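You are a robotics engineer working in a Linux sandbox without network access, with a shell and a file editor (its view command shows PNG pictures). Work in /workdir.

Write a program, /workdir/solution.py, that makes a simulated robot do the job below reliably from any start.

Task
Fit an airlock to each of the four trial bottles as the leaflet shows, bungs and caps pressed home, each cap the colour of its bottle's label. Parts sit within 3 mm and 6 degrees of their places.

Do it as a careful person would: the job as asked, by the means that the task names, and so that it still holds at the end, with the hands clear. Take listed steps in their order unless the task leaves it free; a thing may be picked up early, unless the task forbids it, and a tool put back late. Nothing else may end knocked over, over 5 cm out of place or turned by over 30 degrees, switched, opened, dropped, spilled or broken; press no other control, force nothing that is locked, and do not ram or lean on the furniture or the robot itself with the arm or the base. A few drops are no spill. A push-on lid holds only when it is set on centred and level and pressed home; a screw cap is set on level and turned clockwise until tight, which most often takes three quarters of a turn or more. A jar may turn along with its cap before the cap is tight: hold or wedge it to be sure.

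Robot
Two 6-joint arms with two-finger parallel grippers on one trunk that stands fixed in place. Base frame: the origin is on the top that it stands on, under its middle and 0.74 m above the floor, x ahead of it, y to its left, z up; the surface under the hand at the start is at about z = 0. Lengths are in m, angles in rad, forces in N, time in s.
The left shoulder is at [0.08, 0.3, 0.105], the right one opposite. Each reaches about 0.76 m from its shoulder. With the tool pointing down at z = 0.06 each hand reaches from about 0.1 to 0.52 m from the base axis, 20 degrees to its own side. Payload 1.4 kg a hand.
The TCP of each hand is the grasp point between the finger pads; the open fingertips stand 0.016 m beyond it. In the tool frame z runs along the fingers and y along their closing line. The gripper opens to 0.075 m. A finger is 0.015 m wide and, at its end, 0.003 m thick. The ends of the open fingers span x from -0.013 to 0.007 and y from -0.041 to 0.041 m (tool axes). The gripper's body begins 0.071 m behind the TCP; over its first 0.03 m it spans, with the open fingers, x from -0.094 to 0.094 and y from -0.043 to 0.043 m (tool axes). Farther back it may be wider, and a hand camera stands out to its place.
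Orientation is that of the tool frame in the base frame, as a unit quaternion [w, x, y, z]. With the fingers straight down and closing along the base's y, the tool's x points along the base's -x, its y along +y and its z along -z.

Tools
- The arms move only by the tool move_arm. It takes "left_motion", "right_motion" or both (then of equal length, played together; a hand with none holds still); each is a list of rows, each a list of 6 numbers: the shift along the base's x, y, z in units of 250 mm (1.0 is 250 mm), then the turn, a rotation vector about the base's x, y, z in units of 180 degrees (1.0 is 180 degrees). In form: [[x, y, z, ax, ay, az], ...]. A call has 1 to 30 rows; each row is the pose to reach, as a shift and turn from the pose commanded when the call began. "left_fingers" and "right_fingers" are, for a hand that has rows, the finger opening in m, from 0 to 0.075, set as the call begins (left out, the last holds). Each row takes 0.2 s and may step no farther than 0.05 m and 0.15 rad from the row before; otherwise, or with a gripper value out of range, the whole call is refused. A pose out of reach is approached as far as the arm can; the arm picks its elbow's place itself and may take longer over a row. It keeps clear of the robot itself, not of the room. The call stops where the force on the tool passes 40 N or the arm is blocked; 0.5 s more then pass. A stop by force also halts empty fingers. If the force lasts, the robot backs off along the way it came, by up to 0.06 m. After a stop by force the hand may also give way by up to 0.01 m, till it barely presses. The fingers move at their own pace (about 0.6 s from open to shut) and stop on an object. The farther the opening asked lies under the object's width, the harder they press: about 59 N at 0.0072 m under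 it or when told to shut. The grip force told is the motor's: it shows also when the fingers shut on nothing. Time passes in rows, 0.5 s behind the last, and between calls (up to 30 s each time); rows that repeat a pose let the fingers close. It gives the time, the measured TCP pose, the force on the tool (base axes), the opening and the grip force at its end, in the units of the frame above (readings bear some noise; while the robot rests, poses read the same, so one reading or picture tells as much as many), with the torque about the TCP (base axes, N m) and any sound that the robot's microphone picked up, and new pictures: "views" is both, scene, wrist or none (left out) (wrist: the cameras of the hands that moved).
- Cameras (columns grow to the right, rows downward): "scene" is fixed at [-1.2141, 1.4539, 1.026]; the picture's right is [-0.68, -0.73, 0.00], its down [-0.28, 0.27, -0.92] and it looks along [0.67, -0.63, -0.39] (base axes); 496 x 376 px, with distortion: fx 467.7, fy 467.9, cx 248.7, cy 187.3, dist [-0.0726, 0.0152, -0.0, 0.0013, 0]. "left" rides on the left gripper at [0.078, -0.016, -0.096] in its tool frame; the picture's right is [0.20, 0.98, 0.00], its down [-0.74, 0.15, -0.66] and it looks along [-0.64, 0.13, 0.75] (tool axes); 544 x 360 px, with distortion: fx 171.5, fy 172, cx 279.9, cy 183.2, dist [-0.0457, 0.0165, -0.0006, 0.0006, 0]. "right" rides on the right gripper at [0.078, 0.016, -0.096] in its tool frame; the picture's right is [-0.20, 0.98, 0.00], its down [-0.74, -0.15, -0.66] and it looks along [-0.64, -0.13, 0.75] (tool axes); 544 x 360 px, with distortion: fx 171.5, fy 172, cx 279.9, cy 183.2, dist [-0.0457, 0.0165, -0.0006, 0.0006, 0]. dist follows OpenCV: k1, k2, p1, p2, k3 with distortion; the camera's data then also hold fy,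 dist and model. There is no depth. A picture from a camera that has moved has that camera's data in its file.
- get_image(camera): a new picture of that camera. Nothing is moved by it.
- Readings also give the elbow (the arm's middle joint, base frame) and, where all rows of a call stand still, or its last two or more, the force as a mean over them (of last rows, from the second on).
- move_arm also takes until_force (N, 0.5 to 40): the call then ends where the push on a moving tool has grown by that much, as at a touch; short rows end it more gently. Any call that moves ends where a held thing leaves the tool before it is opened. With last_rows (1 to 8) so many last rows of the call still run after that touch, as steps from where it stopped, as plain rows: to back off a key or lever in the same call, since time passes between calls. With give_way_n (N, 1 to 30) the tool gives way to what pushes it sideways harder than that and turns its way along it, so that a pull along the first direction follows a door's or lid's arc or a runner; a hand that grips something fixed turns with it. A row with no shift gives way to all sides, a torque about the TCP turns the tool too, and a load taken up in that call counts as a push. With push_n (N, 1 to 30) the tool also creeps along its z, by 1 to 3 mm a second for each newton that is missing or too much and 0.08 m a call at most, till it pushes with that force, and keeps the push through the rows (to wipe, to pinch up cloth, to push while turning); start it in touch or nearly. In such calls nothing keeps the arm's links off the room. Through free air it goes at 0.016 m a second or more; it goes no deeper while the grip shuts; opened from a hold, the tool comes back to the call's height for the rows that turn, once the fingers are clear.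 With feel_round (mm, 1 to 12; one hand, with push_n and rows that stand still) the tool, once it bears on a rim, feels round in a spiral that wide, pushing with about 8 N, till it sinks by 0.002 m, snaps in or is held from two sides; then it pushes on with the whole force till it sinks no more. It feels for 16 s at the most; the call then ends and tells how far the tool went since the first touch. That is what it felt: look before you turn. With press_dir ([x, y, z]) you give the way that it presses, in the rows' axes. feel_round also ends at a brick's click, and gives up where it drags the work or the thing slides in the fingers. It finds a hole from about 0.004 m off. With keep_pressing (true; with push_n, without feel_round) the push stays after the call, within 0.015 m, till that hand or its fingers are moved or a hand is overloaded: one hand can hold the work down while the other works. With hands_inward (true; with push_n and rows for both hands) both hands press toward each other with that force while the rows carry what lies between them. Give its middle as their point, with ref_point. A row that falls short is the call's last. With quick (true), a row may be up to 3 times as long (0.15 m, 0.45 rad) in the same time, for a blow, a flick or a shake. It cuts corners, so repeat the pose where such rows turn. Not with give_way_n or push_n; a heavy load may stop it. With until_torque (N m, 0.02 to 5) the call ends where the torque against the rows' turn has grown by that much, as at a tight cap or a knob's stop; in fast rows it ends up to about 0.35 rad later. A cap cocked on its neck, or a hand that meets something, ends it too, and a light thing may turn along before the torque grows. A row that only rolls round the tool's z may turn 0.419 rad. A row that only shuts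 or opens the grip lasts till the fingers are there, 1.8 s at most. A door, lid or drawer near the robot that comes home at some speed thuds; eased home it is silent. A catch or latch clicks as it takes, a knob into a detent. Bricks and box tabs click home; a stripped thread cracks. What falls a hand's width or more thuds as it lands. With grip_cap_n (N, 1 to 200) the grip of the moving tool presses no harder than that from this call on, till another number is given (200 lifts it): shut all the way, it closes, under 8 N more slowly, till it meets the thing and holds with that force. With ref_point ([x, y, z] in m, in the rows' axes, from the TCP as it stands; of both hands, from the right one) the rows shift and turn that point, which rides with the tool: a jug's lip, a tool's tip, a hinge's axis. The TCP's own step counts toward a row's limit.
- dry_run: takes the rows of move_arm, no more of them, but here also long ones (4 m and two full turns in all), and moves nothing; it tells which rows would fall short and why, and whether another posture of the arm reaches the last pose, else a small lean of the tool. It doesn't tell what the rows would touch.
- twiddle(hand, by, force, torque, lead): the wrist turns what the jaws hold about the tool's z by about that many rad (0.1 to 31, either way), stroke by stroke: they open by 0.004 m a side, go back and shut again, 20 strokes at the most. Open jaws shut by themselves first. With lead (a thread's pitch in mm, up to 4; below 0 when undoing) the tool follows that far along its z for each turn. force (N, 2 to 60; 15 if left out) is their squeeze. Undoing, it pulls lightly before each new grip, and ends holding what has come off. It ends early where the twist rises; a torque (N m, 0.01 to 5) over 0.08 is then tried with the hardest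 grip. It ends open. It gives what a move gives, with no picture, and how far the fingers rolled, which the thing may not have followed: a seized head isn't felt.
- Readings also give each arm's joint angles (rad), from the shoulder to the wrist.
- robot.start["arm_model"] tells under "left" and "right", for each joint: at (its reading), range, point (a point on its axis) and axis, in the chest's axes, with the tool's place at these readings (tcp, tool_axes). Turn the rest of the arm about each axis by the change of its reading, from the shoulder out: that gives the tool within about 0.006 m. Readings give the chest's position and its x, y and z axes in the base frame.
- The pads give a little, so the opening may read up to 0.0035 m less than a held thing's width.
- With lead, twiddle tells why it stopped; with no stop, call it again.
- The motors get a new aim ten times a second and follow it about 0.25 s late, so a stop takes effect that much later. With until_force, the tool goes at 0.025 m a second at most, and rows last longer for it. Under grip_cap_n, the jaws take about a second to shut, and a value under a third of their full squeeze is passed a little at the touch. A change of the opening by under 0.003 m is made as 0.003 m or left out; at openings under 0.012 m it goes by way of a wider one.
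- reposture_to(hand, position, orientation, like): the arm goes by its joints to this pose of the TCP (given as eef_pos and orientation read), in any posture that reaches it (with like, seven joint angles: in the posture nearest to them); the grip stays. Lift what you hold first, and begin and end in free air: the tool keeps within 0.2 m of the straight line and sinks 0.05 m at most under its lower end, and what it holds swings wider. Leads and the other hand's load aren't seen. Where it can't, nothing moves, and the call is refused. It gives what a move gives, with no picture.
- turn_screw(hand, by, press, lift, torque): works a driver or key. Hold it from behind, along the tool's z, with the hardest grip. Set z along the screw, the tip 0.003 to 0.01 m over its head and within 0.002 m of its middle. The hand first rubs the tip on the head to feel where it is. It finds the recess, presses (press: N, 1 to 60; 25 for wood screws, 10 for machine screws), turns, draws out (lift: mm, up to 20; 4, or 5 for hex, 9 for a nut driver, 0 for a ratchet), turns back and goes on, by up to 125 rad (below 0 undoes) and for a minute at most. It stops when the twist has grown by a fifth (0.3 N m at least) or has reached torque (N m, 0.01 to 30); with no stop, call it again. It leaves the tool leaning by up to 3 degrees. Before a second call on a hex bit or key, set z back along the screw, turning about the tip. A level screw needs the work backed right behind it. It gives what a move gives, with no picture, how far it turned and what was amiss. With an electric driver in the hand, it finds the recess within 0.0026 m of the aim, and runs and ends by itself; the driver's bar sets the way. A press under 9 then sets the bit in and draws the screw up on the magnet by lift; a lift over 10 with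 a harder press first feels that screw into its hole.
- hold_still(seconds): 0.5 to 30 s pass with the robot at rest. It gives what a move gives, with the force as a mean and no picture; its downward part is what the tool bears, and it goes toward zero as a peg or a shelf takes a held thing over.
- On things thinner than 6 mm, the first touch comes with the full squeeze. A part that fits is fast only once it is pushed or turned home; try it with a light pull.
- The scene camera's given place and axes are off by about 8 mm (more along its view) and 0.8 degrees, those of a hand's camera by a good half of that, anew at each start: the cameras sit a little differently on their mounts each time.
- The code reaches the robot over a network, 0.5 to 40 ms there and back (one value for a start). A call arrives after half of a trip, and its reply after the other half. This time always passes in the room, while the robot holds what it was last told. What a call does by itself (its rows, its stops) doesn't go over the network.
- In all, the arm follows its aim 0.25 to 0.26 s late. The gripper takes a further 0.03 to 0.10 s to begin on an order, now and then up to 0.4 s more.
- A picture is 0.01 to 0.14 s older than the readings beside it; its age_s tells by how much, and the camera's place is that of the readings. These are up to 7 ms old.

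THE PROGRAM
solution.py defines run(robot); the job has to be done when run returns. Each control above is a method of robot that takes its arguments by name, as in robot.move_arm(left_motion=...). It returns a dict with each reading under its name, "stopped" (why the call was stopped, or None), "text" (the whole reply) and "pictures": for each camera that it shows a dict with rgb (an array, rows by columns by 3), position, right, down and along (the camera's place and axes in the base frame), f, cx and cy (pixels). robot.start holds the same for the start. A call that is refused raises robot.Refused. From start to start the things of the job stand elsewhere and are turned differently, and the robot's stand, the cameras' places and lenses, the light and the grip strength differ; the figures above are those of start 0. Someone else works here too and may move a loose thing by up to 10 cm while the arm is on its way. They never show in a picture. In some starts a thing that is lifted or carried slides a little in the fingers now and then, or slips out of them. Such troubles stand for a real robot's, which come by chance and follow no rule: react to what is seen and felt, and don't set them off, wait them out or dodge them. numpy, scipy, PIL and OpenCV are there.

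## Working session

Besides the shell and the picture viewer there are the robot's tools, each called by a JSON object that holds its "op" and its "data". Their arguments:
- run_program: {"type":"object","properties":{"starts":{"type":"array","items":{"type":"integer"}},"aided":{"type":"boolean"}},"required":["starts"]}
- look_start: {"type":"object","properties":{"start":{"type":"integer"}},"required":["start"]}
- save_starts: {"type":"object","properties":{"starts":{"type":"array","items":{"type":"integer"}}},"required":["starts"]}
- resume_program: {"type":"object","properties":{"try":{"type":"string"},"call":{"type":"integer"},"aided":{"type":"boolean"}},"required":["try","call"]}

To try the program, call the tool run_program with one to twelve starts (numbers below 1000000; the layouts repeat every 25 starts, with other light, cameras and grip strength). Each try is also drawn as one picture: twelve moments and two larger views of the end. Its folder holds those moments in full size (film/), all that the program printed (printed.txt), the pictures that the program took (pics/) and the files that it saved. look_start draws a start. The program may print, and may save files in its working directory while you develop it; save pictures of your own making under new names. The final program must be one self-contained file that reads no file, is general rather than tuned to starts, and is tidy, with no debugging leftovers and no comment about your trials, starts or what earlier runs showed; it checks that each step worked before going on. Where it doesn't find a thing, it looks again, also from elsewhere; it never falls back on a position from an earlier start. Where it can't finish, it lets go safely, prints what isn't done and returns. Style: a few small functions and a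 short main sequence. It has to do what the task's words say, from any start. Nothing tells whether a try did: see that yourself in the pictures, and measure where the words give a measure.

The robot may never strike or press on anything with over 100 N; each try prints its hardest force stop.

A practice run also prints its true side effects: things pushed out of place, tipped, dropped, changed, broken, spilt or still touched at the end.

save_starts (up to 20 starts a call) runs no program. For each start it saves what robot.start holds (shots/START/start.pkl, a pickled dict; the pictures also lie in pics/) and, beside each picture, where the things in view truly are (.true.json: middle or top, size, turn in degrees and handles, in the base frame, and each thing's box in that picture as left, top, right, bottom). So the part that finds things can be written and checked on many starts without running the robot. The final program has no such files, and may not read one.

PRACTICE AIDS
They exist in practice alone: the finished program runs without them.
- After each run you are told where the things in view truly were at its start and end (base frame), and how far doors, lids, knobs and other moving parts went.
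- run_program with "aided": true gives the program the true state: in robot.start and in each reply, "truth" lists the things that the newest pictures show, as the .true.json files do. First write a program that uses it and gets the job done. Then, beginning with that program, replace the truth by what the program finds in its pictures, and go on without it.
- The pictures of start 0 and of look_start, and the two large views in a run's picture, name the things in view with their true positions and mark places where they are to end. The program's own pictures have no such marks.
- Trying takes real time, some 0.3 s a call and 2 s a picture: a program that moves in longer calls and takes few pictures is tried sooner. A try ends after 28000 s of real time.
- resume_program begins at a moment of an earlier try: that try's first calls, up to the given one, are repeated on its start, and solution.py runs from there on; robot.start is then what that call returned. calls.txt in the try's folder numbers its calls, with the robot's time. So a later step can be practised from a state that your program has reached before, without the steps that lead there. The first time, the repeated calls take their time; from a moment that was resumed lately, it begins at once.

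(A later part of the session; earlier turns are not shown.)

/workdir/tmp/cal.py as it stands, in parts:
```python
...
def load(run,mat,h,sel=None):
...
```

```bash
cd /workdir && cat src/c_vision.py src/d_parts.py
```

```text
# ---------------------------------------------------------------------------- pictures


def ramp(value, low, high):
    return np.clip((value - low) / (high - low), 0, 1)


def pick_pixels(image, pixels):
    pixels = pixels.astype(np.float32).reshape(-1, pixels.shape[-2], 2)
    return cv2.remap(image, pixels, None, cv2.INTER_LINEAR, borderMode=cv2.BORDER_REPLICATE)


class View:
    """A hand camera's picture, with the camera's true pose as far as it is known."""

    def __init__(self, picture, joints, pose):
        self.image = cv2.GaussianBlur(picture["rgb"].astype(np.float32), (0, 0), 0.7)
        self.focus, self.centre = np.array([picture["f"], picture["fy"]]), np.array([picture["cx"], picture["cy"]])
        self.distortion, self.joints, self.pose = picture["dist"], joints, pose
        self.free = np.ones(self.image.shape[:2], np.uint8)
        self.maps, self.table_colour = {}, None

    @property
    def eye(self):
        return self.pose[:3, 3]

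    def project(self, points):
        local = (points - self.eye) @ self.pose[:3, :3]
        flat = local[..., :2] / np.maximum(local[..., 2:], 1e-3)
        k1, k2, p1, p2, _ = self.distortion
        square = np.minimum(dot(flat, flat), 6)[..., None]
        scale = 1 + k1 * square + k2 * square ** 2 + 2 * (flat @ [p2, p1])[..., None]
        return self.focus * (flat * scale + square * [p2, p1]) + self.centre

    def shows(self, pixels):
        """Which pixels lie in the picture and clear of the camera's own hand."""
        corner = np.array(self.free.shape[::-1]) - 3
        column, row = np.moveaxis(np.clip(pixels, 0, corner).astype(int), -1, 0)
        return ((pixels > 2) & (pixels < corner)).all(-1) & (self.free[row, column] > 0)

    def sees(self, points, scene):
        seen = self.shows(self.project(points))
        seen[seen] = ~scene.hides(self.eye, points[seen])
        return seen

    def likeness(self, colour):
        if colour not in self.maps:
            self.maps[colour] = colour_map(self, colour).astype(np.float32)
        return self.maps[colour]


def colour_map(view, colour):
    """How much each pixel looks like a material, judged against the colour of the table."""
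    if colour in ("wood", "not wood"):
        wood = ramp(view.image[..., 0] - 0.8 * view.image[..., 2], 10, 80)
        return wood if colour == "wood" else 1 - wood
    relative = (view.image + 8) / (view.table_colour + 8)
    red, light, blue = np.moveaxis(np.log(relative), -1, 0)
    red, blue = red - light, blue - light
    crimson, pale = ramp(blue + 0.3 * red, 0.15, 0.27), ramp(light, -0.6, -0.25) * ramp(blue, 0.45, 0.35)
    return {"bung": lambda: ramp(red + blue, 0.17, 0.35) * ramp(red, 0.1, 0.3) * (1 - crimson),
            "body": lambda: ramp(red, -0.42, -0.32) * (0.7 * ramp(relative @ [-3.15, 2.63, 1.11], 0.45, 1.5)
                                                       + 0.3 * pale * ramp(red, -0.15, -0.25)),
            "cup": lambda: pale * ramp(red, -0.23, -0.18) * ramp(red, 0.05, -0.03) * ramp(blue, 0.07, 0.16),
            "red": lambda: ramp(red + blue, 0.35, 0.55) * crimson,
            "yellow": lambda: ramp(blue, -0.25, -0.5) * ramp(red, 0.3, 0.15) * ramp(red, -0.4, -0.2),
            "green": lambda: ramp(red, -0.28, -0.45) * ramp(blue, 0.15, 0),
            "blue": lambda: ramp(blue, 0.33, 0.48) * ramp(red, -0.15, -0.3)}[colour]()


def table_colour(views, scene):
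    spots = np.mgrid[-0.25:0.3:0.02, -0.56:0.52:0.02, 0:1].reshape(3, -1).T + 0.002 * UP
    spots = spots[(np.abs(spots[:, :2]) > MAT_HALF + 0.02).any(1)]
    return np.median(np.vstack([pick_pixels(view.image, view.project(spots))[0, view.sees(spots, scene)]
                                for view in views]), 0)


def outline(view, thing, scene):
    """The visible points of a thing's outline, their pixels, outward normals and pixel gradients."""
    points, along, outward = thing.contour(view.eye)
    seen = view.sees(points, scene)
    points, along, outward = points[seen], along[seen], outward[seen]
    pixels = view.project(points)
    normals = unit(view.project(points + 1e-4 * along) - pixels) @ [[0, 1], [-1, 0]]
    rate = dot(view.project(points + 1e-4 * outward) - pixels, normals)[:, None] / 1e-4
    return points, pixels, normals * np.sign(rate), outward * np.abs(rate)


def edge_offsets(view, colour, pixels, normals, reach):
    """How far along each normal the colour ends, in pixels, and how clearly."""
    steps = np.arange(-reach - 2, reach + 2.1, 0.5)
    lines = pixels[:, None] + steps[:, None] * normals[:, None]
    colours, like = pick_pixels(view.image, lines), pick_pixels(view.likeness(colour), lines)
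    contrast = length(colours[:, 5:-3] - colours[:, 3:-5]) * ramp(like[:, :-8] - like[:, 8:], 0, 0.3)
    contrast *= view.shows(lines[:, 4:-4])
    steps, each = steps[4:-4], np.arange(len(pixels))
    best = np.argmax(np.sqrt(contrast) * np.exp(-0.5 * (steps / reach) ** 2), 1).clip(1, len(steps) - 2)
    best = (best + np.argmax([contrast[each, best + i] for i in (-1, 0, 1)], 0) - 1).clip(1, len(steps) - 2)
    before, peak, after = (contrast[each, best + i] for i in (-1, 0, 1))
    fine = np.clip(0.5 * (before - after) / np.minimum(before - 2 * peak + after, -1e-6), -0.5, 0.5)
    return steps[best] + 0.5 * fine, ramp(peak, 4, 20) * (peak >= np.maximum(before, after))


def edge_evidence(view, things, scene, reach, pivot):
    """Normal equations for the nudge about the pivot that brings the things onto their edges."""
    weight, pull, spread = np.zeros((6, 6)), np.zeros(6), max(0.5, reach / 3)
    for thing in things:
        points, pixels, normals, gradients = outline(view, thing, scene)
        if len(points):
            offsets, clarity = edge_offsets(view, thing.colour, pixels, normals, reach)
            slopes = np.c_[gradients, np.cross(points - pivot, gradients)]
            trust = clarity / (1 + (offsets / spread) ** 2) ** 2 / (3 * spread ** 2)
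            weight, pull = weight + (slopes.T * trust) @ slopes, pull + slopes.T @ (trust * offsets)
    return weight, pull


def softened(weight, pull, spread):
    """The evidence that is left once an independent error of this spread is allowed for."""
    soft = np.linalg.inv(np.eye(6) + weight * spread ** 2)
    return soft @ weight, soft @ pull


# ---------------------------------------------------------------------------- calibration

ERROR_SPREAD = np.repeat([0.02, 0.02, 0.05, 0.05, 0.006, 0.006], 3)     # foot, joint zeros, camera mount
PLAY = np.repeat([0.0005, 0.0015], 3)                                   # what no such error explains


class Calibration:
    """An arm's true foot, joint zeros and camera mount, found from the board's edges in its pictures."""

    def __init__(self, foot, mount):
        self.rough_foot, self.rough_mount = foot, mount
        self.errors, self.records = np.zeros(18), []

    @property
    def foot(self):
        return nudged(self.rough_foot, self.errors[:6])

    @property
    def mount(self):
        return nudged(self.rough_mount, self.errors[12:])

    def links(self, joints):
        return self.foot @ link_frames(joints + self.errors[6:12])

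    def tool(self, joints):
        return self.links(joints)[..., 6, :, :]

    def joints(self, tool):
        return joints_for(inverse(self.foot) @ tool) - self.errors[6:12]

    def camera(self, joints):
        return self.tool(joints) @ self.mount

    def find_board(self, views):
        """Move the origin to where the pictures best show the dark mat on the wooden table."""
        share = np.linspace(-1, 1, 15)
        rim = np.array([[t, side] for t in share for side in (-1, 1)] + [[side, t] for t in share for side in (-1, 1)])
        band = np.pad(np.vstack([rim * (MAT_HALF + 0.025), rim * (MAT_HALF - 0.025)]), [(0, 0), (0, 1)])
        middles = np.mgrid[0.22:0.45:0.01, -0.13:0.135:0.01, 0:1].reshape(3, -1).T
        wood, seen = 0, 0
        for view in views:
            pixels = view.project(middles[:, None] + band)
            shown = view.shows(pixels)
            wood, seen = wood + shown * pick_pixels(view.likeness("wood"), pixels), seen + shown
        outside, inside = np.split((wood - seen * np.sum(wood) / np.sum(seen)) / (seen + 1), 2, axis=1)
        self.rough_foot = shifted(self.rough_foot, -middles[np.argmax((outside - inside).sum(1))])
        for view in views:
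            view.pose = self.camera(view.joints)

    def fit(self, views, scene, reaches):
        """Take in the views, narrowing the search for edges step by step, and correct their poses."""
        for reach in reaches:
            marks = LANDMARKS if reach < 10 else LANDMARKS[:3]
            evidence = [edge_evidence(view, marks, scene, reach, view.eye) for view in views]
            fresh = [(view.joints, view.pose, *softened(weight, -pull, PLAY))
                     for view, (weight, pull) in zip(views, evidence)]
            self.solve(self.records + fresh)
            for view, (joints, pose, weight, pull) in zip(views, fresh):
                step = step_between(pose, self.camera(joints))
                view.pose = nudged(pose, step + PLAY ** 2 * (pull - weight @ step))
        self.records += fresh

    def solve(self, records):
        joints, poses, weights, pulls = map(np.array, zip(*records))
        errors, steps = self.errors, []
        for change in np.vstack([np.zeros(18), 1e-5 * np.eye(18)]):
            self.errors = errors + change
            steps.append(step_between(poses, self.camera(joints)))
        slopes = np.moveaxis((np.array(steps[1:]) - steps[0]) / 1e-5, 0, 1)
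        weight = (slopes @ weights @ slopes.swapaxes(1, 2)).sum(0) + np.diag(ERROR_SPREAD ** -2)
        pull = (slopes @ (pulls[..., None] - weights @ steps[0][..., None])).sum(0)[:, 0]
        self.errors = errors + np.linalg.solve(weight, pull - errors / ERROR_SPREAD ** 2)
# ---------------------------------------------------------------------------- the parts


class Kind:
    """A kind of part, with z up as it is fitted and lengths in mm.

    sections: bottom, top and their radii. grips: heights down to which the fingers may reach. squeeze: N.
    seat: height of its middle over the neck once it is let go. entry: how far it goes in to get there.
    """

    def __init__(self, name, sections, grips, squeeze, seat, entry):
        sections = np.array(sections) / 1000
        self.grips, self.squeeze, self.seat, self.entry = np.array(grips) / 1000, squeeze, seat / 1000, entry / 1000
        self.name, self.shape = name, sum((cone(*s) for s in sections[1:]), cone(*sections[0]))
        self.rims = np.c_[sections[:, :2].ravel(), sections[:, 2:].ravel()]
        self.half_length, self.radius = self.rims.max(0)
        heights = np.linspace(-1, 1, int(self.half_length / 0.003) + 2) * (self.half_length - 0.002)
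        self.profile = np.c_[heights, np.interp(heights, *self.rims.T)]
        self.balls = np.c_[self.profile[:, :1] * UP, np.minimum(self.profile[:, 1], self.half_length)]
        self.outlines = np.array([self.outline_from(angle) for angle in np.radians(np.arange(5, 180, 10))])

    def outline_from(self, angle, count=48):
        """Evenly spread points and normals of the outline, for an eye that far from z toward x."""
        eye, thing = 0.25 * np.array([np.sin(angle), 0, np.cos(angle)]), Thing(self.shape, np.eye(4))
        points, _, outward = thing.contour(eye)
        outer = ~Scene([thing]).hides(eye, eye + 2 * (points + 0.0015 * outward - eye))
        points, outward = points[outer], outward[outer]
        rays, chosen = unit(points - eye), [0]
        while len(chosen) < count:
            chosen.append(np.argmin((rays @ rays[chosen].T).max(1)))
        return points[chosen], outward[chosen]


BUNG = Kind("bung", [(-15.5, 0, 11.2, 14), (0, 15.5, 16.3, 16.3)], grips=[2], squeeze=40, seat=0, entry=15.5)
BODY = Kind("body", [(-46, -20, 4, 4), (-20, -15, 7, 7), (-15, -5, 7, 17), (-5, 46, 17, 17)],
            grips=[2, 18], squeeze=30, seat=35.5, entry=26)
CUP = Kind("cup", [(-19, 19, 11, 10.4)], grips=[2], squeeze=10, seat=83, entry=18)
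CAP = Kind("cap", [(-7.5, 7.5, 20.3, 20.3)], grips=[-5], squeeze=20, seat=76, entry=13)
CAP_COLOURS = ("red", "yellow", "green", "blue")


class Part(Thing):
    def __init__(self, kind, pose, colour):
        super().__init__(kind.shape, pose, colour)
        self.kind = kind


def ground_height(points, block=True):
    on_mat = (np.abs(points[..., :2]) < MAT_HALF).all(-1)
    on_block = (np.abs(points[..., :2] - BLOCK.place[:2]) < BLOCK.shape.solids[0, 3]).all(-1) & block
    return np.where(on_block, 0.036, MAT_TOP * on_mat)


def resting(kind, poses):
    """The poses, raised or lowered until the part touches the ground. A stem stands in the block's holes."""
    ring = np.linspace(0, 2 * np.pi, 16, endpoint=False)
    points = carry(poses, np.array([[r * np.cos(t), r * np.sin(t), h] for h, r in kind.rims for t in ring]))
    block = (kind is not BODY) | (poses[..., 2, 2, None] < 0.95)
    return shifted(poses, (ground_height(points, block) - points[..., 2]).max(-1)[..., None] * UP)


def view_weights(views, place, scene):
    """How much each view can tell about a place."""
    return np.array([view.sees(place[None], scene)[0] * ramp(length(view.eye - place), 0.6, 0.15) ** 2
                     for view in views])


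def match(kind, colour, poses, views, weights, fringe=0.002):
    """How well the colour ends within the fringe of each pose's outline: 1 at best, 0 for nothing."""
    places, axes, score, seen = poses[:, :3, 3], poses[:, :3, 2], np.zeros(len(poses)), 0.15
    for view, weight in zip(views, weights):
        if weight > 0:
            to_eye = unit(view.eye - places)
            side = unit(np.cross(axes, to_eye))
            facing = frame(places, np.stack([np.cross(side, axes), side, axes], -1))
            outlines = kind.outlines[(np.degrees(np.arccos(0.999 * dot(axes, to_eye))) // 10).astype(int)]
            inside, outside = (view.project(carry(facing, outlines[:, 0] + by * outlines[:, 1]))
                               for by in (-fringe, fringe))
            shown = view.shows(inside) & view.shows(outside)
            contrast = pick_pixels(view.likeness(colour), inside) - pick_pixels(view.likeness(colour), outside)
            score = score + weight * (np.tanh(2.5 * contrast) * shown).mean(1)
            seen = seen + weight * shown.mean(1)
    return score / seen


def jostled(poses, shift, tilt):
    steps = RANDOM.normal(0, 1, poses.shape[:-2] + (6,)) * np.repeat([shift, tilt], 3)
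    return nudged(poses, steps)


def best_pose(kind, colour, near, views, scene):
    """The resting pose about a place that matches the views best, and its match."""
    weights = view_weights(views, near, scene)
    weights *= weights >= np.sort(weights)[-6:][0]
    headings = np.linspace(0, 2 * np.pi, 16, endpoint=False)
    axes = [UP, -UP] + [[np.cos(t), np.sin(t), rise] for t in headings for rise in (0, 0.6)]
    span = np.linspace(-1, 1, 7) * (0.7 * kind.half_length + 0.005)
    poses = frame_along(near + np.array([[x, y, 0] for x in span for y in span]), np.array(axes)[:, None])
    for keep, fringe in [(12, 0.007), (8, 0.005), (5, 0.004), (4, 0.003), (3, 0.002), (1, 0.0015)]:
        poses = resting(kind, poses)
        scores = match(kind, colour, poses.reshape(-1, 4, 4), views, weights, fringe).reshape(poses.shape[:2])
        order = np.argsort(-scores.max(1))[:keep]
        leaders = poses[order, scores.argmax(1)[order]][:, None]
        poses = np.concatenate([leaders, jostled(np.repeat(leaders, 50, 1), 0.5 * fringe, 20 * fringe)], 1)
    return poses[0, 0], scores.max()


def colour_votes(colour, grid, views):
    """How much more the views show of the colour at each grid point than round about."""
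    votes, seen = 0, 0.15
    for view in views:
        pixels = view.project(grid)
        weight = view.shows(pixels) * ramp(length(grid - view.eye), 0.6, 0.15) ** 2
        votes, seen = votes + weight * pick_pixels(view.likeness(colour), pixels), seen + weight
    return cv2.GaussianBlur(votes / seen, (0, 0), 1) - cv2.GaussianBlur(votes / seen, (0, 0), 5)


def likely_places(kind, colour, views, scene):
    """Free places on the table where the colour stands out, the likeliest first."""
    grid = np.moveaxis(np.mgrid[-0.3:0.32:0.006, -0.6:0.56:0.006, 0:1], 0, -1)[:, :, 0]
    grid[..., 2] = ground_height(grid) + 0.014
    votes = np.max([colour_votes(colour, grid + rise * UP, views) for rise in [0] + [0.04] * (kind is BODY)], 0)
    peaks = (votes == cv2.dilate(votes, np.ones((7, 7)))) & (votes > 0.06) & (scene.gaps(grid) > 0.004)
    return grid[peaks][np.argsort(-votes[peaks])]


def snap_to_edges(part, views, others, trust):
    """Fit a part's pose to its edges. `trust` weighs the nudges away from the pose that it has."""
    start = part.pose
    for reach in (5, 4, 3, 2, 2):
        scene, weight, pull = Scene(others + [part]), trust, trust @ step_between(part.pose, start)
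        for view in views:
            more = softened(*edge_evidence(view, [part], scene, reach, part.place), PLAY / 2)
            weight, pull = weight + more[0], pull + more[1]
        part.pose = nudged(part.pose, np.linalg.solve(weight, pull))


def snap_to_ground(part, views, others):
    """Fit a part that rests on the ground to its edges."""
    snap_to_edges(part, views, others, np.diag(np.array([0.005, 0.005, 0.001, 0.1, 0.1, 0.2]) ** -2))
    level = abs(part.axis[2]) > 0.985
    part.pose = resting(part.kind, frame_along(part.place, part.axis * UP) if level else part.pose)
    tilt = 0.002 if level else 0.05
    snap_to_edges(part, views, others, np.diag(np.array([0.005, 0.005, 0.0004, tilt, tilt, 0.2]) ** -2))


def clashes(part, others):
    return bool(others) and Scene(others).gaps(part.place + part.kind.profile[:, :1] * part.axis).min() < 0.003


def find_parts(kind, colour, count, views, known):
    """Up to so many parts that the views show besides the known things."""
    scene, guesses, found = Scene(FURNITURE), [], []
    for place in likely_places(kind, colour, views, Scene(FURNITURE + known))[:3 * count]:
        pose, score = best_pose(kind, colour, place, views, scene)
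        guesses.append((score, Part(kind, pose, colour)))
    for score, part in sorted(guesses, key=lambda guess: -guess[0]):
        if score > 0.25 and len(found) < count and not clashes(part, known + found):
            part.score = score
            found.append(part)
    return found
```

```bash
cd /workdir && cat src/e_arms.py src/f_routes.py src/g_survey.py src/h_grasps.py; cat dev/lib.py dev/tail_log.py dev/e4.py dev/build.sh dev/view.py tmp/det.py
```

```text
# ---------------------------------------------------------------------------- the arms

WIDE_OPEN = 0.075
FINGER = np.array([[7, 0, 11], [-6, 0, 11], [7, 3, 11], [-6, 3, 11], [7, 0, -80], [7, 28, -62], [7, 28, -82],
                   [-58, 0, -40], [-90, 0, -60], [-90, 28, -80]]) / 1000
PALM = np.array([[x, y, z] for x in (-94, 7) for y in (-46, 46) for z in (-66, -140)]) / 1000

# Balls (x, y, z, radius) that cover a finger, the rest of the hand, and the upper arm, forearm and wrist.
FINGER_BALLS = np.array([[4, 1, 9, 3], [-4, 1, 9, 3], [2, 3, 1, 5], [-9, 3, 0, 5], [0, 6, -11, 7], [-17, 6, -12, 7],
                         [-3, 9, -26, 11], [-28, 8, -27, 11], [-8, 14, -48, 17], [-44, 14, -52, 18],
                         [-76, 14, -69, 20], [-8, 14, -72, 18]]) / 1000
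HAND_BALLS = np.array([[-18, 24, -82, 27], [-18, -24, -82, 27], [-68, 24, -82, 29], [-68, -24, -82, 29],
                       [-44, 0, -120, 37], [-44, 0, -166, 38], [5, 0, -124, 11], [30, 0, -121, 12],
                       [55, 0, -118, 17]]) / 1000
LINK_BALLS = {1: np.array([[0, 0, 190, 45], [0, 0, 264, 58]]) / 1000,
              2: np.array([[-50, 0, 50, 50], [-60, 0, 100, 40], [-60, 0, 150, 40], [-60, 0, 200, 40]]) / 1000,
              3: np.array([[0, 0, 0, 47], [-66, 0, 74, 44], [-40, 0, 30, 38]]) / 1000}
CAMERA_BALL = np.array([0, 0, -0.018, 0.021])


class Trouble(Exception):
    """A step did not go as planned."""


def eased(count):
    share = np.arange(1, count + 1) / count
    return share * share * (3 - 2 * share)


class Arm:
    """One arm: its readings, what it holds, and its moves, all in true poses in the board's frame."""

    def __init__(self, robot, side):
        self.robot, self.side, self.load = robot, side, None
        self.foot = np.array([*robot.start["arm_model"][side]["point"][0][:2], 0])
        self.take(robot.start)
        self.aim = self.reading
        picture = robot.start["pictures"][side]
        axes = Rotation.from_matrix(np.transpose([picture[k] for k in ("right", "down", "along")])).as_matrix()
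        self.model = Calibration(frame(self.foot), inverse(self.reading) @ frame(picture["position"] - self.foot, axes))

    def take(self, reply):
        rotation = Rotation.from_quat(np.roll(reply[self.side + "_orientation"], -1)).as_matrix()
        self.reading = frame(np.array(reply[self.side + "_eef_pos"]) - self.foot, rotation)
        self.joints, self.opening = joints_for(self.reading), reply[self.side + "_gripper_width"]

    @property
    def tool(self):
        return self.model.tool(self.joints)

    def send(self, aims, fingers=None, **options):
        """Play aims, given as the arm would read them. Returns why it stopped, if it did."""
        if fingers is not None:
            options[self.side + "_fingers"] = float(np.clip(fingers, 0, WIDE_OPEN))
        for first in range(0, len(aims), 30):
            rows = step_between(self.aim, np.array(aims[first:first + 30])) / np.repeat([0.25, np.pi], 3)
            reply = self.robot.move_arm(**{self.side + "_motion": rows.tolist()}, **options)
            self.take(reply)
            self.aim = aims[first:first + 30][-1]
            if reply["stopped"] or "push_n" in options:
                self.aim = self.reading
                return reply["stopped"]

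    def swing(self, joints, **options):
        """Go straight in joint space."""
        start = joints_for(self.aim)
        samples = tool_at(start + np.linspace(0, 1, 21)[:, None] * (joints - start))
        steps = step_between(samples[:-1], samples[1:])
        count = int(30 * max(length(steps[:, :3]).max() / 0.04, length(steps[:, 3:]).max() / 0.13)) + 1
        aims = tool_at(start + np.append(eased(count), 1)[:, None] * (joints - start))
        stopped = self.send(aims, **options)
        miss = step_between(self.aim, self.reading)
        self.aim = nudged(self.aim, 0.5 * miss)
        if stopped or length(miss[:3]) > 0.02 or length(miss[3:]) > 0.1:
            self.aim = self.reading
            raise Trouble(f"the {self.side} arm was held up ({stopped or 'it fell short'})")

    def glide(self, tool, pace=0.012, gain=1.0, **options):
        """Go straight to a pose nearby, making up for what the arm misses its aim by at present."""
        step = gain * step_between(self.reading, tool_at(self.model.joints(tool)))
        if np.isnan(step).any():
            raise Trouble(f"the {self.side} arm cannot reach that far")
        count = int(1.5 * max(length(step[:3]) / pace, length(step[3:]) / 0.1)) + 1
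        return self.send(nudged(self.aim, eased(count)[:, None] * step), **options)

    def settle(self, tool, tolerance=0.0006):
        for _ in range(4):
            miss = step_between(self.tool, tool)
            if length(miss[:3]) < tolerance and length(miss[3:]) < 0.015:
                return
            self.glide(tool, gain=0.7)

    def set_fingers(self, opening, **options):
        self.send([self.aim] * 2, opening, **options)

    def look(self):
        view = View(self.robot.get_image(camera=self.side)["pictures"][self.side], self.joints, self.model.mount)
        for corners in (PALM, *((FINGER + [0, self.opening / 2, 0]) * [1, side, 1] for side in (1, -1))):
            cv2.fillConvexPoly(view.free, cv2.convexHull(view.project(corners).round().astype(np.int32)), 0)
        view.free = cv2.erode(view.free, np.ones((5, 5), np.uint8))
        view.pose = self.model.camera(self.joints)
        return view

    def balls(self, joints, opening, load=None):
        """Centres and radii of balls that cover the arm, and the load (balls in the tool's frame)."""
        finger = FINGER_BALLS + [0, opening / 2, 0, 0]
        camera = np.append(carry(self.model.mount, CAMERA_BALL[None, :3]), CAMERA_BALL[3])
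        hand = np.vstack([finger, finger * [1, -1, 1, 1], HAND_BALLS, camera] + ([] if load is None else [load]))
        links, groups = self.model.links(joints), {**LINK_BALLS, 6: hand}
        centres = np.concatenate([carry(links[..., i, :, :], group[:, :3]) for i, group in groups.items()], -2)
        return centres, np.concatenate([group[:, 3] for group in groups.values()])

    def clearance(self, joints, scene, opening, load=None):
        return scene.gaps(*self.balls(joints, opening, load)).min(-1)

    def as_thing(self):
        centres, radii = self.balls(self.joints, self.opening)
        return Thing(Shape(np.c_[centres, np.outer(radii, [1, 1, 0.85]), np.ones(len(radii))], []), np.eye(4))


def joint_slack(joints):
    """How far the joints are from their nearest limit; negative for a pose out of reach."""
    return np.nan_to_num(np.minimum(joints - JOINT_LOW, JOINT_HIGH - joints).min(-1), nan=-1)
# ---------------------------------------------------------------------------- routes


def free_lines(arm, starts, ends, scene, opening, load, margins):
    """Which straight lines in joint space keep their distance; it may be less at their two ends."""
    starts, ends = np.broadcast_arrays(starts, ends)
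    span = np.abs(ends - starts) @ [0.45, 0.45, 0.35, 0.25, 0.18, 0.12]
    share = np.linspace(0, 1, int(span.max() / 0.025) + 3)
    along = span[:, None] * share
    needed = np.minimum(margins[0] + 0.08 * along, margins[1] + 0.08 * (span[:, None] - along)).clip(None, 0.018)
    joints = starts[:, None] + share[:, None] * (ends - starts)[:, None]
    return (arm.clearance(joints, scene, opening, load) >= needed).all(1)


def route(arm, goal, scene, opening, load=None):
    """Joint angles to pass on the way to the goal, found among random stops in between."""
    start = arm.joints
    first, last = arm.clearance(np.array([start, goal]), scene, opening, load) - 0.002
    if free_lines(arm, start[None], goal, scene, opening, load, (first, last))[0]:
        return [goal]
    for spread in (0.2, 0.35, 0.6):
        stops = start + RANDOM.uniform(0, 1, (300, 1)) * (goal - start) + RANDOM.normal(0, spread, (300, 6))
        stops = stops.clip(JOINT_LOW + 0.12, JOINT_HIGH - 0.12)
        stops = stops[(arm.clearance(stops, scene, opening, load) > 0.025) & (stops[:, 2] > 0.6)]
        stops = stops[np.argsort(length(stops - start) + length(stops - goal))[:60]]
        if not len(stops):
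            continue
        early = free_lines(arm, start, stops, scene, opening, load, (first, 1))
        late = free_lines(arm, stops, goal, scene, opening, load, (1, last))
        if (early & late).any():
            return [stops[np.argmax(early & late)], goal]
        for stop in stops[early][:8] if late.any() else []:
            joined = free_lines(arm, stop, stops[late][:12], scene, opening, load, (1, 1))
            if joined.any():
                return [stop, stops[late][np.argmax(joined)], goal]
    raise Trouble(f"no free way for the {arm.side} arm")
# ---------------------------------------------------------------------------- the first look round

# Poses of the left hand (x, y, z in the base frame, yaw and pitch in degrees); the right hand mirrors them.
SURVEY = [(0.46, 0.36, 0.19, 20, 20), (0.37, 0.40, 0.16, 120, -20), (0.44, 0.17, 0.19, 100, -25),
          (0.39, 0.18, 0.19, -40, 40), (0.35, 0.32, 0.16, -110, -30), (0.32, 0.39, 0.15, -80, -30),
          (0.16, 0.14, 0.20, -80, 35), (0.17, 0.15, 0.18, -10, 20), (0.25, 0.30, 0.17, -30, 15),
          (0.18, 0.43, 0.15, 20, 10)]
REST = (0.22, 0.42, 0.27, 25, 40)
UNSEEN = [Thing(box(1, 1, -0.2, 0.1) + box(0.07, 0.23, 0, 0.15, x=0.27) + box(0.2, 1, 0, 1, x=0.78), np.eye(4))]


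def posture(arm, pose):
    x, y, z, yaw, pitch = np.array(pose) * ([1, -1, 1, -1, 1] if arm.side == "right" else 1)
    return joints_for(frame([x, y, z] - arm.foot, hand_rotation(*np.radians([yaw, pitch]))))


def look_round(arm):
    """Pictures from all survey poses, on ways that are safe wherever the board lies."""
    scene, views = Scene(UNSEEN), []
    arm.swing(joints_for(frame(arm.reading[:3, 3] + 0.05 * UP, turn([0, -0.15, 0]) @ arm.reading[:3, :3])),
              fingers=WIDE_OPEN)
    for pose in [*SURVEY, REST]:
        for joints in route(arm, posture(arm, pose), scene, WIDE_OPEN):
            arm.swing(joints)
        views.append(arm.look())
    return views
# ---------------------------------------------------------------------------- choosing grasps

YAWS = np.radians(np.arange(-180, 180, 10))
PITCHES = np.radians([*range(-130, 0, 10), *range(0, 60, 5), *range(60, 131, 10)])
LIFT, ROOM = 0.04, 0.006


def grasps(kind):
    """Tool poses in the part's frame, by hold and by yaw about its axis, and how good each hold is."""
    pitch, low, depth = (a.ravel() for a in np.meshgrid(PITCHES, kind.grips, [0.003, 0.007]))
    pinch = np.c_[np.full_like(depth, -0.001), 0 * depth, depth]
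    down = np.c_[np.sin(pitch), 0 * pitch, np.cos(pitch)]
    height = low + dot(FINGER[[0, 1, 7], None] - pinch, down)[:2].max(0)
    poses = frame(height[:, None, None] * UP, hand_rotation(YAWS, pitch[:, None])) @ frame(-pinch)[:, None]
    return poses, 1 - 0.15 * (depth > 0.005) - 0.1 * (low > kind.grips[0]) - 0.12 * np.abs(pitch - 0.7)


def comfort(arm, tools, rise, scene, opening):
    """From 0 to 1: how far the arm is from its limits and from other things, at each pose and above it."""
    joints = arm.model.joints(shifted(tools[..., None, :, :], np.linspace(0, rise, 3)[:, None] * UP))
    result = ramp(joint_slack(joints).min(-1), 0.03, 0.2)
    centres, radii = arm.balls(joints[result > 0], opening)
    room = scene.gaps(centres, radii) / np.clip(0.5 * radii, 0.002, 0.012)
    result[result > 0] *= ramp(room.min((-1, -2)), 0.2, 1.2)
    return result


class Move:
    """A way to take a part and to put it at a goal."""

    def __init__(self, merit, arm, part, grasp, goal, placing):
        self.merit, self.arm, self.part, self.grasp, self.goal, self.placing = merit, arm, part, grasp, goal, placing


def best_move(bench, part, goal, rise, pose=None):
    """The best way for either arm to bring the part, from its pose or another one, to the goal."""
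    poses, liking = grasps(part.kind)
    best, opening = None, 2 * (part.kind.radius + ROOM)
    for arm in bench.arms:
        scene = Scene(bench.things(arm, without=part))
        taking = comfort(arm, (part.pose if pose is None else pose) @ poses, LIFT, scene, opening)
        holds = np.nonzero(taking.max(1))[0]
        if len(holds):
            putting = comfort(arm, goal @ poses[holds], rise, scene, opening - ROOM)
            merit = np.sqrt(taking[holds].max(1) * putting.max(1)) * liking[holds]
            i = merit.argmax()
            if merit[i] > (best.merit if best else 0):
                hold = poses[holds[i]]
                best = Move(merit[i], arm, part, hold[taking[holds[i]].argmax()], goal, hold[putting[i].argmax()])
    return best
import sys,pickle,glob,time,os
sys.path.insert(0,'/workdir/dev')
from view import pics,montage
for _f in sorted(glob.glob('/workdir/src/[a-y]_*.py')): exec(compile(open(_f).read(),_f,'exec'))
np.set_printoptions(precision=2,suppress=True,linewidth=190)
SC=np.r_[[1000]*3,[57.3]*3]
def read_pose(r,h): return frame(np.array(r[h+'_eef_pos'])-[.06,.3 if h=='left' else -.3,0],Rotation.from_quat(np.roll(r[h+'_orientation'],-1)).as_matrix())
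def cam_of(p,h): return frame(p['position']-[.06,.3 if h=='left' else -.3,0],Rotation.from_matrix(np.array([p['right'],p['down'],p['along']]).T).as_matrix())
def draw(view,things,scene,sc=2,col=(0,255,0)):
    im=cv2.resize(view.image.clip(0,255).astype(np.uint8),None,fx=sc,fy=sc,interpolation=cv2.INTER_CUBIC)
    for t in things:
        for u in outline(view,t,scene)[1]:
            x,y=((u+.5)*sc-.5).round().astype(int); im[y,x]=col
            if sc<3: im[y,min(x+1,im.shape[1]-1)]=col
    return im
class Replay:
    "Arms and calibrated survey views from a logged run"
    def __init__(s,run,n=11):
        s.name=run; s.log=pickle.load(open(run+'/log.pkl','rb')); s.start=s.log[0][2]; s.Refused=KeyError
        s.arms={h:Arm(s,h) for h in('left','right')}; s.views={h:[] for h in s.arms}; s.truth={}
        for i,(name,kw,r) in enumerate(s.log):
            if 'time' in r and 'left_eef_pos' in r:
                for a in s.arms.values(): a.take(r)
            if all(len(v)>=n for v in s.views.values()): break
            for t in r.get('truth',[]): s.truth[tuple(t['centre'])]=t
            if name=='get_image' and kw['camera']!='scene':
                s.r=r; s.views[kw['camera']].append(s.arms[kw['camera']].look())
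        s.at=i
    def get_image(s,camera): return s.r
    def calibrate(s):
        for h,a in s.arms.items():
            a.model.find_board(s.views[h]); a.model.fit(s.views[h],Scene(FURNITURE),[28,22,16,12,9,6,4,3,2,2])
        return s
def true_parts(R):
    "truth in the board frame: kind, colour, centre, tilt, yaw"
    lay=int(R.name.split('start')[-1])%25; T=dict(R.truth)
    for f in glob.glob(f'/workdir/shots/{lay}/pics/*.true.json'):
        import json; j=json.load(open(f)); j=j if isinstance(j,list) else j.get('things',j)
        for t in j: T.setdefault(tuple(t['centre']),t)
    a=R.arms['left']; m=a.foot-a.model.foot[:3,3]; mat=np.array([min((.305,.355),key=lambda x:abs(x-m[0])),min((-.05,0,.05),key=lambda y:abs(y-m[1])),0])
    for t in T.values():
        if t['name']=='black work board': mat=np.array([*t['centre'][:2],0])
    out=[]
    for t in T.values():
        k=t['name'].split()[-1]; c=np.array(t['centre'])-mat
        if k in('bung','body','cup','cap') and not any(o[0]==k and length(o[2]-c)<.005 for o in out): out.append((k,t['name'].split()[0] if k=='cap' else k,c,t['tilt'],t['yaw']))
    return out
def prepared(run):
    R=Replay(run).calibrate(); S=Scene(FURNITURE)
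    for h in R.views:
        c=table_colour(R.views[h],S)
        for v in R.views[h]: v.table_colour=c
    R.all=R.views['left']+R.views['right']; return R


import pickle, time
class Logged:
    def __init__(s,robot):
        s.robot=robot; s.start=robot.start; s.Refused=robot.Refused; s.log=[('start',{},robot.start)]; s.last=robot.start; s.truth={}
    def __getattr__(s,name):
        def call(**kw):
            r=getattr(s.robot,name)(**kw); s.log.append((name,kw,r))
            if 'time' in r: s.last=r
            return r
        return call
    def save(s): pickle.dump(s.log,open('log.pkl','wb'))
def run(robot):
    robot=Logged(robot)
    try:
        for side in('left','right'):
            arm=Arm(robot,side); V=look_round(arm); arm.model.find_board(V); arm.model.fit(V,Scene(FURNITURE),[28,22,16,12,9,6,4,3,2,2])
    finally: robot.save()
#!/bin/bash
# usage: build.sh [dev tail files]
cd /workdir; python3 - "$@" <<'P'
import glob,sys
s='\n\n'.join(open(f).read() for f in sorted(glob.glob('src/*_*.py')))
for f in sys.argv[1:]: s+=open(f).read()
open('solution.py','w').write(s); compile(s,'solution.py','exec')
P
import sys,pickle,cv2,numpy as np,glob
def pics(run):
    log=pickle.load(open(f'{run}/log.pkl','rb'))
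    out=[]
    for i,(n,kw,r) in enumerate(log):
        for c,p in (r.get('pictures') or {}).items(): out.append((i,c,p))
    return log,out
def montage(ims,cols,fn,labels=None,scale=1):
    ims=[cv2.resize(im,None,fx=scale,fy=scale,interpolation=cv2.INTER_CUBIC if scale>1 else cv2.INTER_AREA) if scale!=1 else im.copy() for im in ims]
    H=max(i.shape[0] for i in ims); W=max(i.shape[1] for i in ims)
    rows=(len(ims)+cols-1)//cols
    M=np.zeros((rows*H,cols*W,3),np.uint8)
    for k,im in enumerate(ims):
        im=np.ascontiguousarray(im)
        if labels: cv2.putText(im,str(labels[k]),(3,14),0,0.5,(0,255,255),1)
        M[k//cols*H:k//cols*H+im.shape[0],k%cols*W:k%cols*W+im.shape[1]]=im
    cv2.imwrite(fn,M[...,::-1])
if __name__=='__main__':
    log,ps=pics(sys.argv[1]); sel=eval('np.r_['+sys.argv[2]+']'); sel=[k for k in sel if k<len(ps)]
    print(len(ps),'pictures')
    montage([ps[k][2]['rgb'] for k in sel],int(sys.argv[3]),'tmp/m.png',[f'{k} c{ps[k][0]} {ps[k][1]}' for k in sel],float(sys.argv[4]) if len(sys.argv)>4 else 1)
import sys; sys.path.insert(0,'dev')
from lib import *
for run in sorted(sum((glob.glob('runs/'+a) for a in sys.argv[1:]),[])):
    R=prepared(run); P=true_parts(R); t=time.time(); F=[]; s=''
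    for kind,col,n in [(CAP,c,1) for c in CAP_COLOURS]+[(BUNG,'bung',4),(CUP,'cup',4),(BODY,'body',4)]:
        f=find_parts(kind,col,n,R.all,F); F+=f
        for k,c,c0,tilt,yaw in P:
            if c!=col: continue
            p=min(f,key=lambda p:length(p.place-c0)) if f else None
            if p is None or length(p.place-c0)>.02: s+=f'\n   MISSED {c} {c0*1000} tilt {tilt}; found {[(p.place*1000,round(p.score,2)) for p in f]}\n'; continue
            tl=np.degrees(np.arccos(p.axis[2])); e=length(p.place-c0)*1000; bad=e>4 or (abs(tl-tilt) if k in('bung','body') else min(abs(tl-tilt),abs(180-tl-tilt)))>15
            s+=f' {c[:3]}:{p.score:.2f}/{e:.0f}'+(f'[!{tilt}/{tl:.0f}]' if bad else '')
    print(run[5:],f'{time.time()-t:.0f}s',s,flush=True)
```

```bash
cd /workdir && ls runs && (timeout 550 python3 tmp/det.py '008*' 2>&1 | cut -c1-330)
```

```text
002_start1
004_start2
005_start1
005_start10
005_start21
006_start2
007_start100
007_start101
007_start103
007_start105
008_start102
008_start104
008_start106
008_start107
008_start108
008_start109
008_start110
008_start111
008_start112
008_start113
008_start114
008_start115
008_start102 6s  red:0.62/3 yel:0.80/1 gre:0.82/1 blu:0.64/2 bun:0.73/1 bun:0.74/1 bun:0.74/2 bun:0.78/1 cup:0.81/0 cup:0.80/2 cup:0.69/1 cup:0.81/1 bod:0.41/2 bod:0.56/1 bod:0.56/1 bod:0.42/11[!90/104]
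008_start104 7s  red:0.70/3 yel:0.81/1 gre:0.80/2 blu:0.70/2 bun:0.82/1 bun:0.82/1 bun:0.80/1 bun:0.85/1 cup:0.76/2
   MISSED cup [ 180. -261.   10.] tilt 89; found [(array([  39.49, -288.5 ,   28.82]), np.float64(0.76)), (array([ -38.17, -274.33,   28.79]), np.float64(0.73)), (array([ 108.66, -324.95,   28.47]), np.float64(0.73)), (array([171.96, 325.43,  21.72]), np.float64(0.59))]
 cup:0.73/2 cup:0.73/2
   MISSED body [125. 344.  26.] tilt 91; found [(array([-101.56,  272.72,   26.5 ]), np.float64(0.55)), (array([-18.66, 232.74,  25.75]), np.float64(0.54)), (array([ 61.35, 385.48,  25.97]), np.float64(0.45))]
 bod:0.54/1 bod:0.45/2 bod:0.55/1
008_start106 6s  red:0.72/1 yel:0.87/1 gre:0.79/1 blu:0.67/3 bun:0.83/1 bun:0.81/1 bun:0.78/1 bun:0.76/1 cup:0.80/1 cup:0.73/2 cup:0.79/1 cup:0.76/3 bod:0.53/1 bod:0.67/1 bod:0.52/2 bod:0.55/1
008_start107 7s  red:0.61/5[!0/165] yel:0.76/2 gre:0.83/1 blu:0.69/3 bun:0.53/4[!0/1] bun:0.69/1 bun:0.46/6[!74/58] bun:0.67/2 cup:0.60/3 cup:0.64/3 cup:0.76/1 cup:0.51/3 bod:0.46/3 bod:0.37/4 bod:0.55/1 bod:0.42/2
008_start108 6s  red:0.67/7[!0/19] yel:0.77/3 gre:0.69/1 blu:0.71/2 bun:0.78/1 bun:0.78/2 bun:0.79/1 bun:0.79/1
   MISSED cup [-155. -133.   28.] tilt 0; found [(array([ -27.43, -369.39,   28.42]), np.float64(0.69)), (array([-112.59, -228.66,   29.01]), np.float64(0.6)), (array([ -33.97, -247.3 ,   29.18]), np.float64(0.56)), (array([235.75, 401.83,  20.93]), np.float64(0.51))]
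 cup:0.69/4 cup:0.60/2 cup:0.56/3 bod:0.32/3 bod:0.43/2
   MISSED body [209. 367.  17.] tilt 90; found [(array([117.14, 375.53,  25.93]), np.float64(0.43)), (array([-179.8 ,  246.07,   17.08]), np.float64(0.41)), (array([ 43.1 , 391.59,  46.06]), np.float64(0.32)), (array([185.26, 163.53,  16.95]), np.float64(0.29))]
 bod:0.41/1
008_start109 6s  red:0.70/2 yel:0.84/1 gre:0.84/2 blu:0.62/2 bun:0.80/1 bun:0.80/3 bun:0.81/1 bun:0.80/1 cup:0.81/2 cup:0.65/2 cup:0.77/4 cup:0.85/1 bod:0.63/2 bod:0.63/1 bod:0.53/1 bod:0.54/5[!90/96]
008_start110 6s  red:0.57/4 yel:0.87/2 gre:0.67/2 blu:0.54/2 bun:0.84/1 bun:0.62/3[!74/58] bun:0.86/1 bun:0.75/1 cup:0.81/1 cup:0.64/2 cup:0.77/2 cup:0.82/2 bod:0.63/1 bod:0.44/1 bod:0.38/2 bod:0.62/1
008_start111 6s  red:0.77/1 yel:0.78/2 gre:0.72/3 blu:0.64/2 bun:0.70/1 bun:0.69/2 bun:0.82/1 bun:0.86/1 cup:0.73/2 cup:0.88/3 cup:0.84/3 cup:0.71/1 bod:0.58/0 bod:0.57/1 bod:0.40/4[!90/94] bod:0.45/5[!90/96]
008_start112 5s  red:0.76/1 yel:0.83/1 gre:0.78/2 blu:0.66/1 bun:0.72/1 bun:0.75/1 bun:0.75/1 bun:0.82/1 cup:0.76/2 cup:0.80/1 cup:0.87/0 cup:0.89/0 bod:0.46/1 bod:0.41/4 bod:0.51/1 bod:0.62/1
008_start113 5s  red:0.73/2 yel:0.82/1 gre:0.77/1 blu:0.62/2 bun:0.69/1 bun:0.80/1 bun:0.83/0 bun:0.81/1 cup:0.66/3 cup:0.62/0 cup:0.74/2 cup:0.70/2 bod:0.36/2 bod:0.41/3 bod:0.48/1 bod:0.30/2
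008_start114 6s  red:0.61/2 yel:0.80/2 gre:0.79/2 blu:0.73/2 bun:0.83/1 bun:0.83/1 bun:0.76/1 bun:0.84/1 cup:0.71/4[!89/80] cup:0.73/2 cup:0.78/3 cup:0.76/2 bod:0.40/2 bod:0.57/1 bod:0.63/1 bod:0.55/1
008_start115 6s  red:0.73/2 yel:0.89/1 gre:0.81/2 blu:0.73/2 bun:0.79/1 bun:0.81/1 bun:0.78/1 bun:0.86/1 cup:0.73/4[!89/82] cup:0.75/2 cup:0.73/2 cup:0.66/1 bod:0.58/1 bod:0.29/8[!0/12] bod:0.38/3 bod:0.43/1
```

View /workdir/start0/pics/000_scene.png

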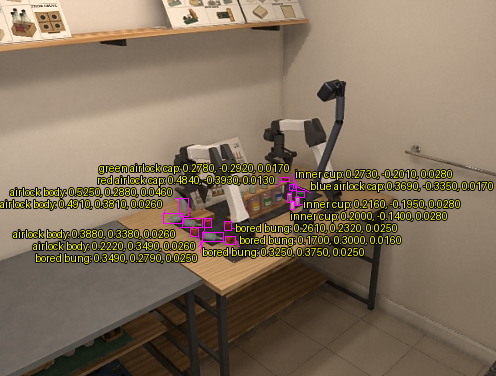

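```bash
cd /workdir && cat > tmp/leaf.py <<'E'
import json,glob,pickle,numpy as np
for lay in range(25):
    T={}
    for f in glob.glob(f'shots/{lay}/pics/*.true.json'):
        j=json.load(open(f)); j=j if isinstance(j,list) else j.get('things',j)
        for t in j: T[t['name']+str(t['centre'])]=t
    for run in glob.glob(f'runs/00[78]_start{100+lay}'):
        for n,kw,r in pickle.load(open(run+'/log.pkl','rb')):
            for t in r.get('truth',[]): T[t['name']+str(t['centre'])]=t
    print(lay,[(t['name'][:14],t['centre'],t['yaw']) for t in T.values() if not t['name'].split()[-1] in('bung','body','cup','cap') and ('leaf' in t['name'] or 'board' in t['name'] or 'rack' in t['name'])])
    if lay==0: print(set(t['name'] for t in T.values()))
E
python3 tmp/leaf.py; head -5 runs/008_start115/calls.txt; tail -3 runs/008_start115/calls.txt; ls runs/008_start115
```

```text
0 [('airlock leafle', [0.625, 0.0, 0.133], -90.0)]
{'inner cup', 'bored bung', 'blue airlock cap', 'green airlock cap', 'red airlock cap', 'airlock body', 'yeast trial stand', 'yellow airlock cap', 'airlock leaflet'}
1 [('black work boa', [0.355, 0.05, 0.018], -90.0), ('airlock leafle', [0.633, 0.104, 0.133], -90.0)]
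2 []
3 [('black work boa', [0.355, 0.05, 0.018], -90.0), ('airlock leafle', [0.625, 0.05, 0.133], -90.0)]
4 [('black work boa', [0.355, -0.05, 0.018], -90.0), ('airlock leafle', [0.625, -0.05, 0.133], -90.0)]
5 []
6 [('black work boa', [0.355, 0.05, 0.018], -90.0), ('airlock leafle', [0.628, 0.048, 0.133], -89.0)]
7 [('black work boa', [0.355, 0.05, 0.018], -90.0)]
8 [('black work boa', [0.355, 0.05, 0.018], -90.0), ('airlock leafle', [0.625, 0.05, 0.133], -90.0)]
9 [('black work boa', [0.355, 0.05, 0.018], -90.0), ('airlock leafle', [0.625, 0.05, 0.133], -90.0)]
10 []
11 [('airlock leafle', [0.575, 0.0, 0.133], -90.0)]
12 [('black work boa', [0.305, -0.05, 0.018], -90.0), ('airlock leafle', [0.575, -0.05, 0.133], -90.0)]
13 [('black work boa', [0.355, 0.05, 0.018], -90.0)]
14 [('black work boa', [0.355, 0.05, 0.018], -90.0)]
15 [('black work boa', [0.355, 0.0, 0.018], -90.0), ('airlock leafle', [0.63, -0.11, 0.133], -90.0)]
16 [('black work boa', [0.355, 0.05, 0.018], -90.0)]
17 []
18 []
19 []
20 []
21 []
22 [('black work boa', [0.355, 0.05, 0.018], -90.0)]
23 []
24 []
1 1.2 s move_arm
2 3.0 s move_arm
3 3.0 s get_image
4 8.4 s move_arm
5 8.4 s get_image
54 90.8 s get_image
55 93.0 s move_arm
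56 93.0 s get_image
calls.txt
film
film.png
log.pkl
pics
printed.txt
solution.py
```

```bash
cd /workdir && python3 dev/view.py runs/008_start115 3,6,10,11,14,17,21,22 3 1; cat shots/15/pics/000_scene.true.json | python3 -c "
import json,sys
j=json.load(sys.stdin); j=j if isinstance(j,list) else j.get('things',j)
for t in j[:3]: print(t)"
```

```text
25 pictures
{'name': 'airlock body', 'centre': [0.307, 0.223, 0.026], 'size': [0.034, 0.034, 0.092], 'yaw': -59.0, 'tilt': 90, 'foot_top_z': [0.006, 0.046], 'box': [204, 224, 230, 234]}
{'name': 'inner cup', 'centre': [0.172, -0.119, 0.01], 'size': [0.022, 0.022, 0.038], 'yaw': 91.0, 'tilt': 89, 'foot_top_z': [-0.004, 0.025], 'box': [292, 181, 303, 190]}
{'name': 'airlock body', 'centre': [0.474, 0.39, 0.046], 'size': [0.034, 0.034, 0.092], 'yaw': 84.0, 'tilt': 0, 'foot_top_z': [0.0, 0.092], 'box': [144, 226, 156, 244]}
```

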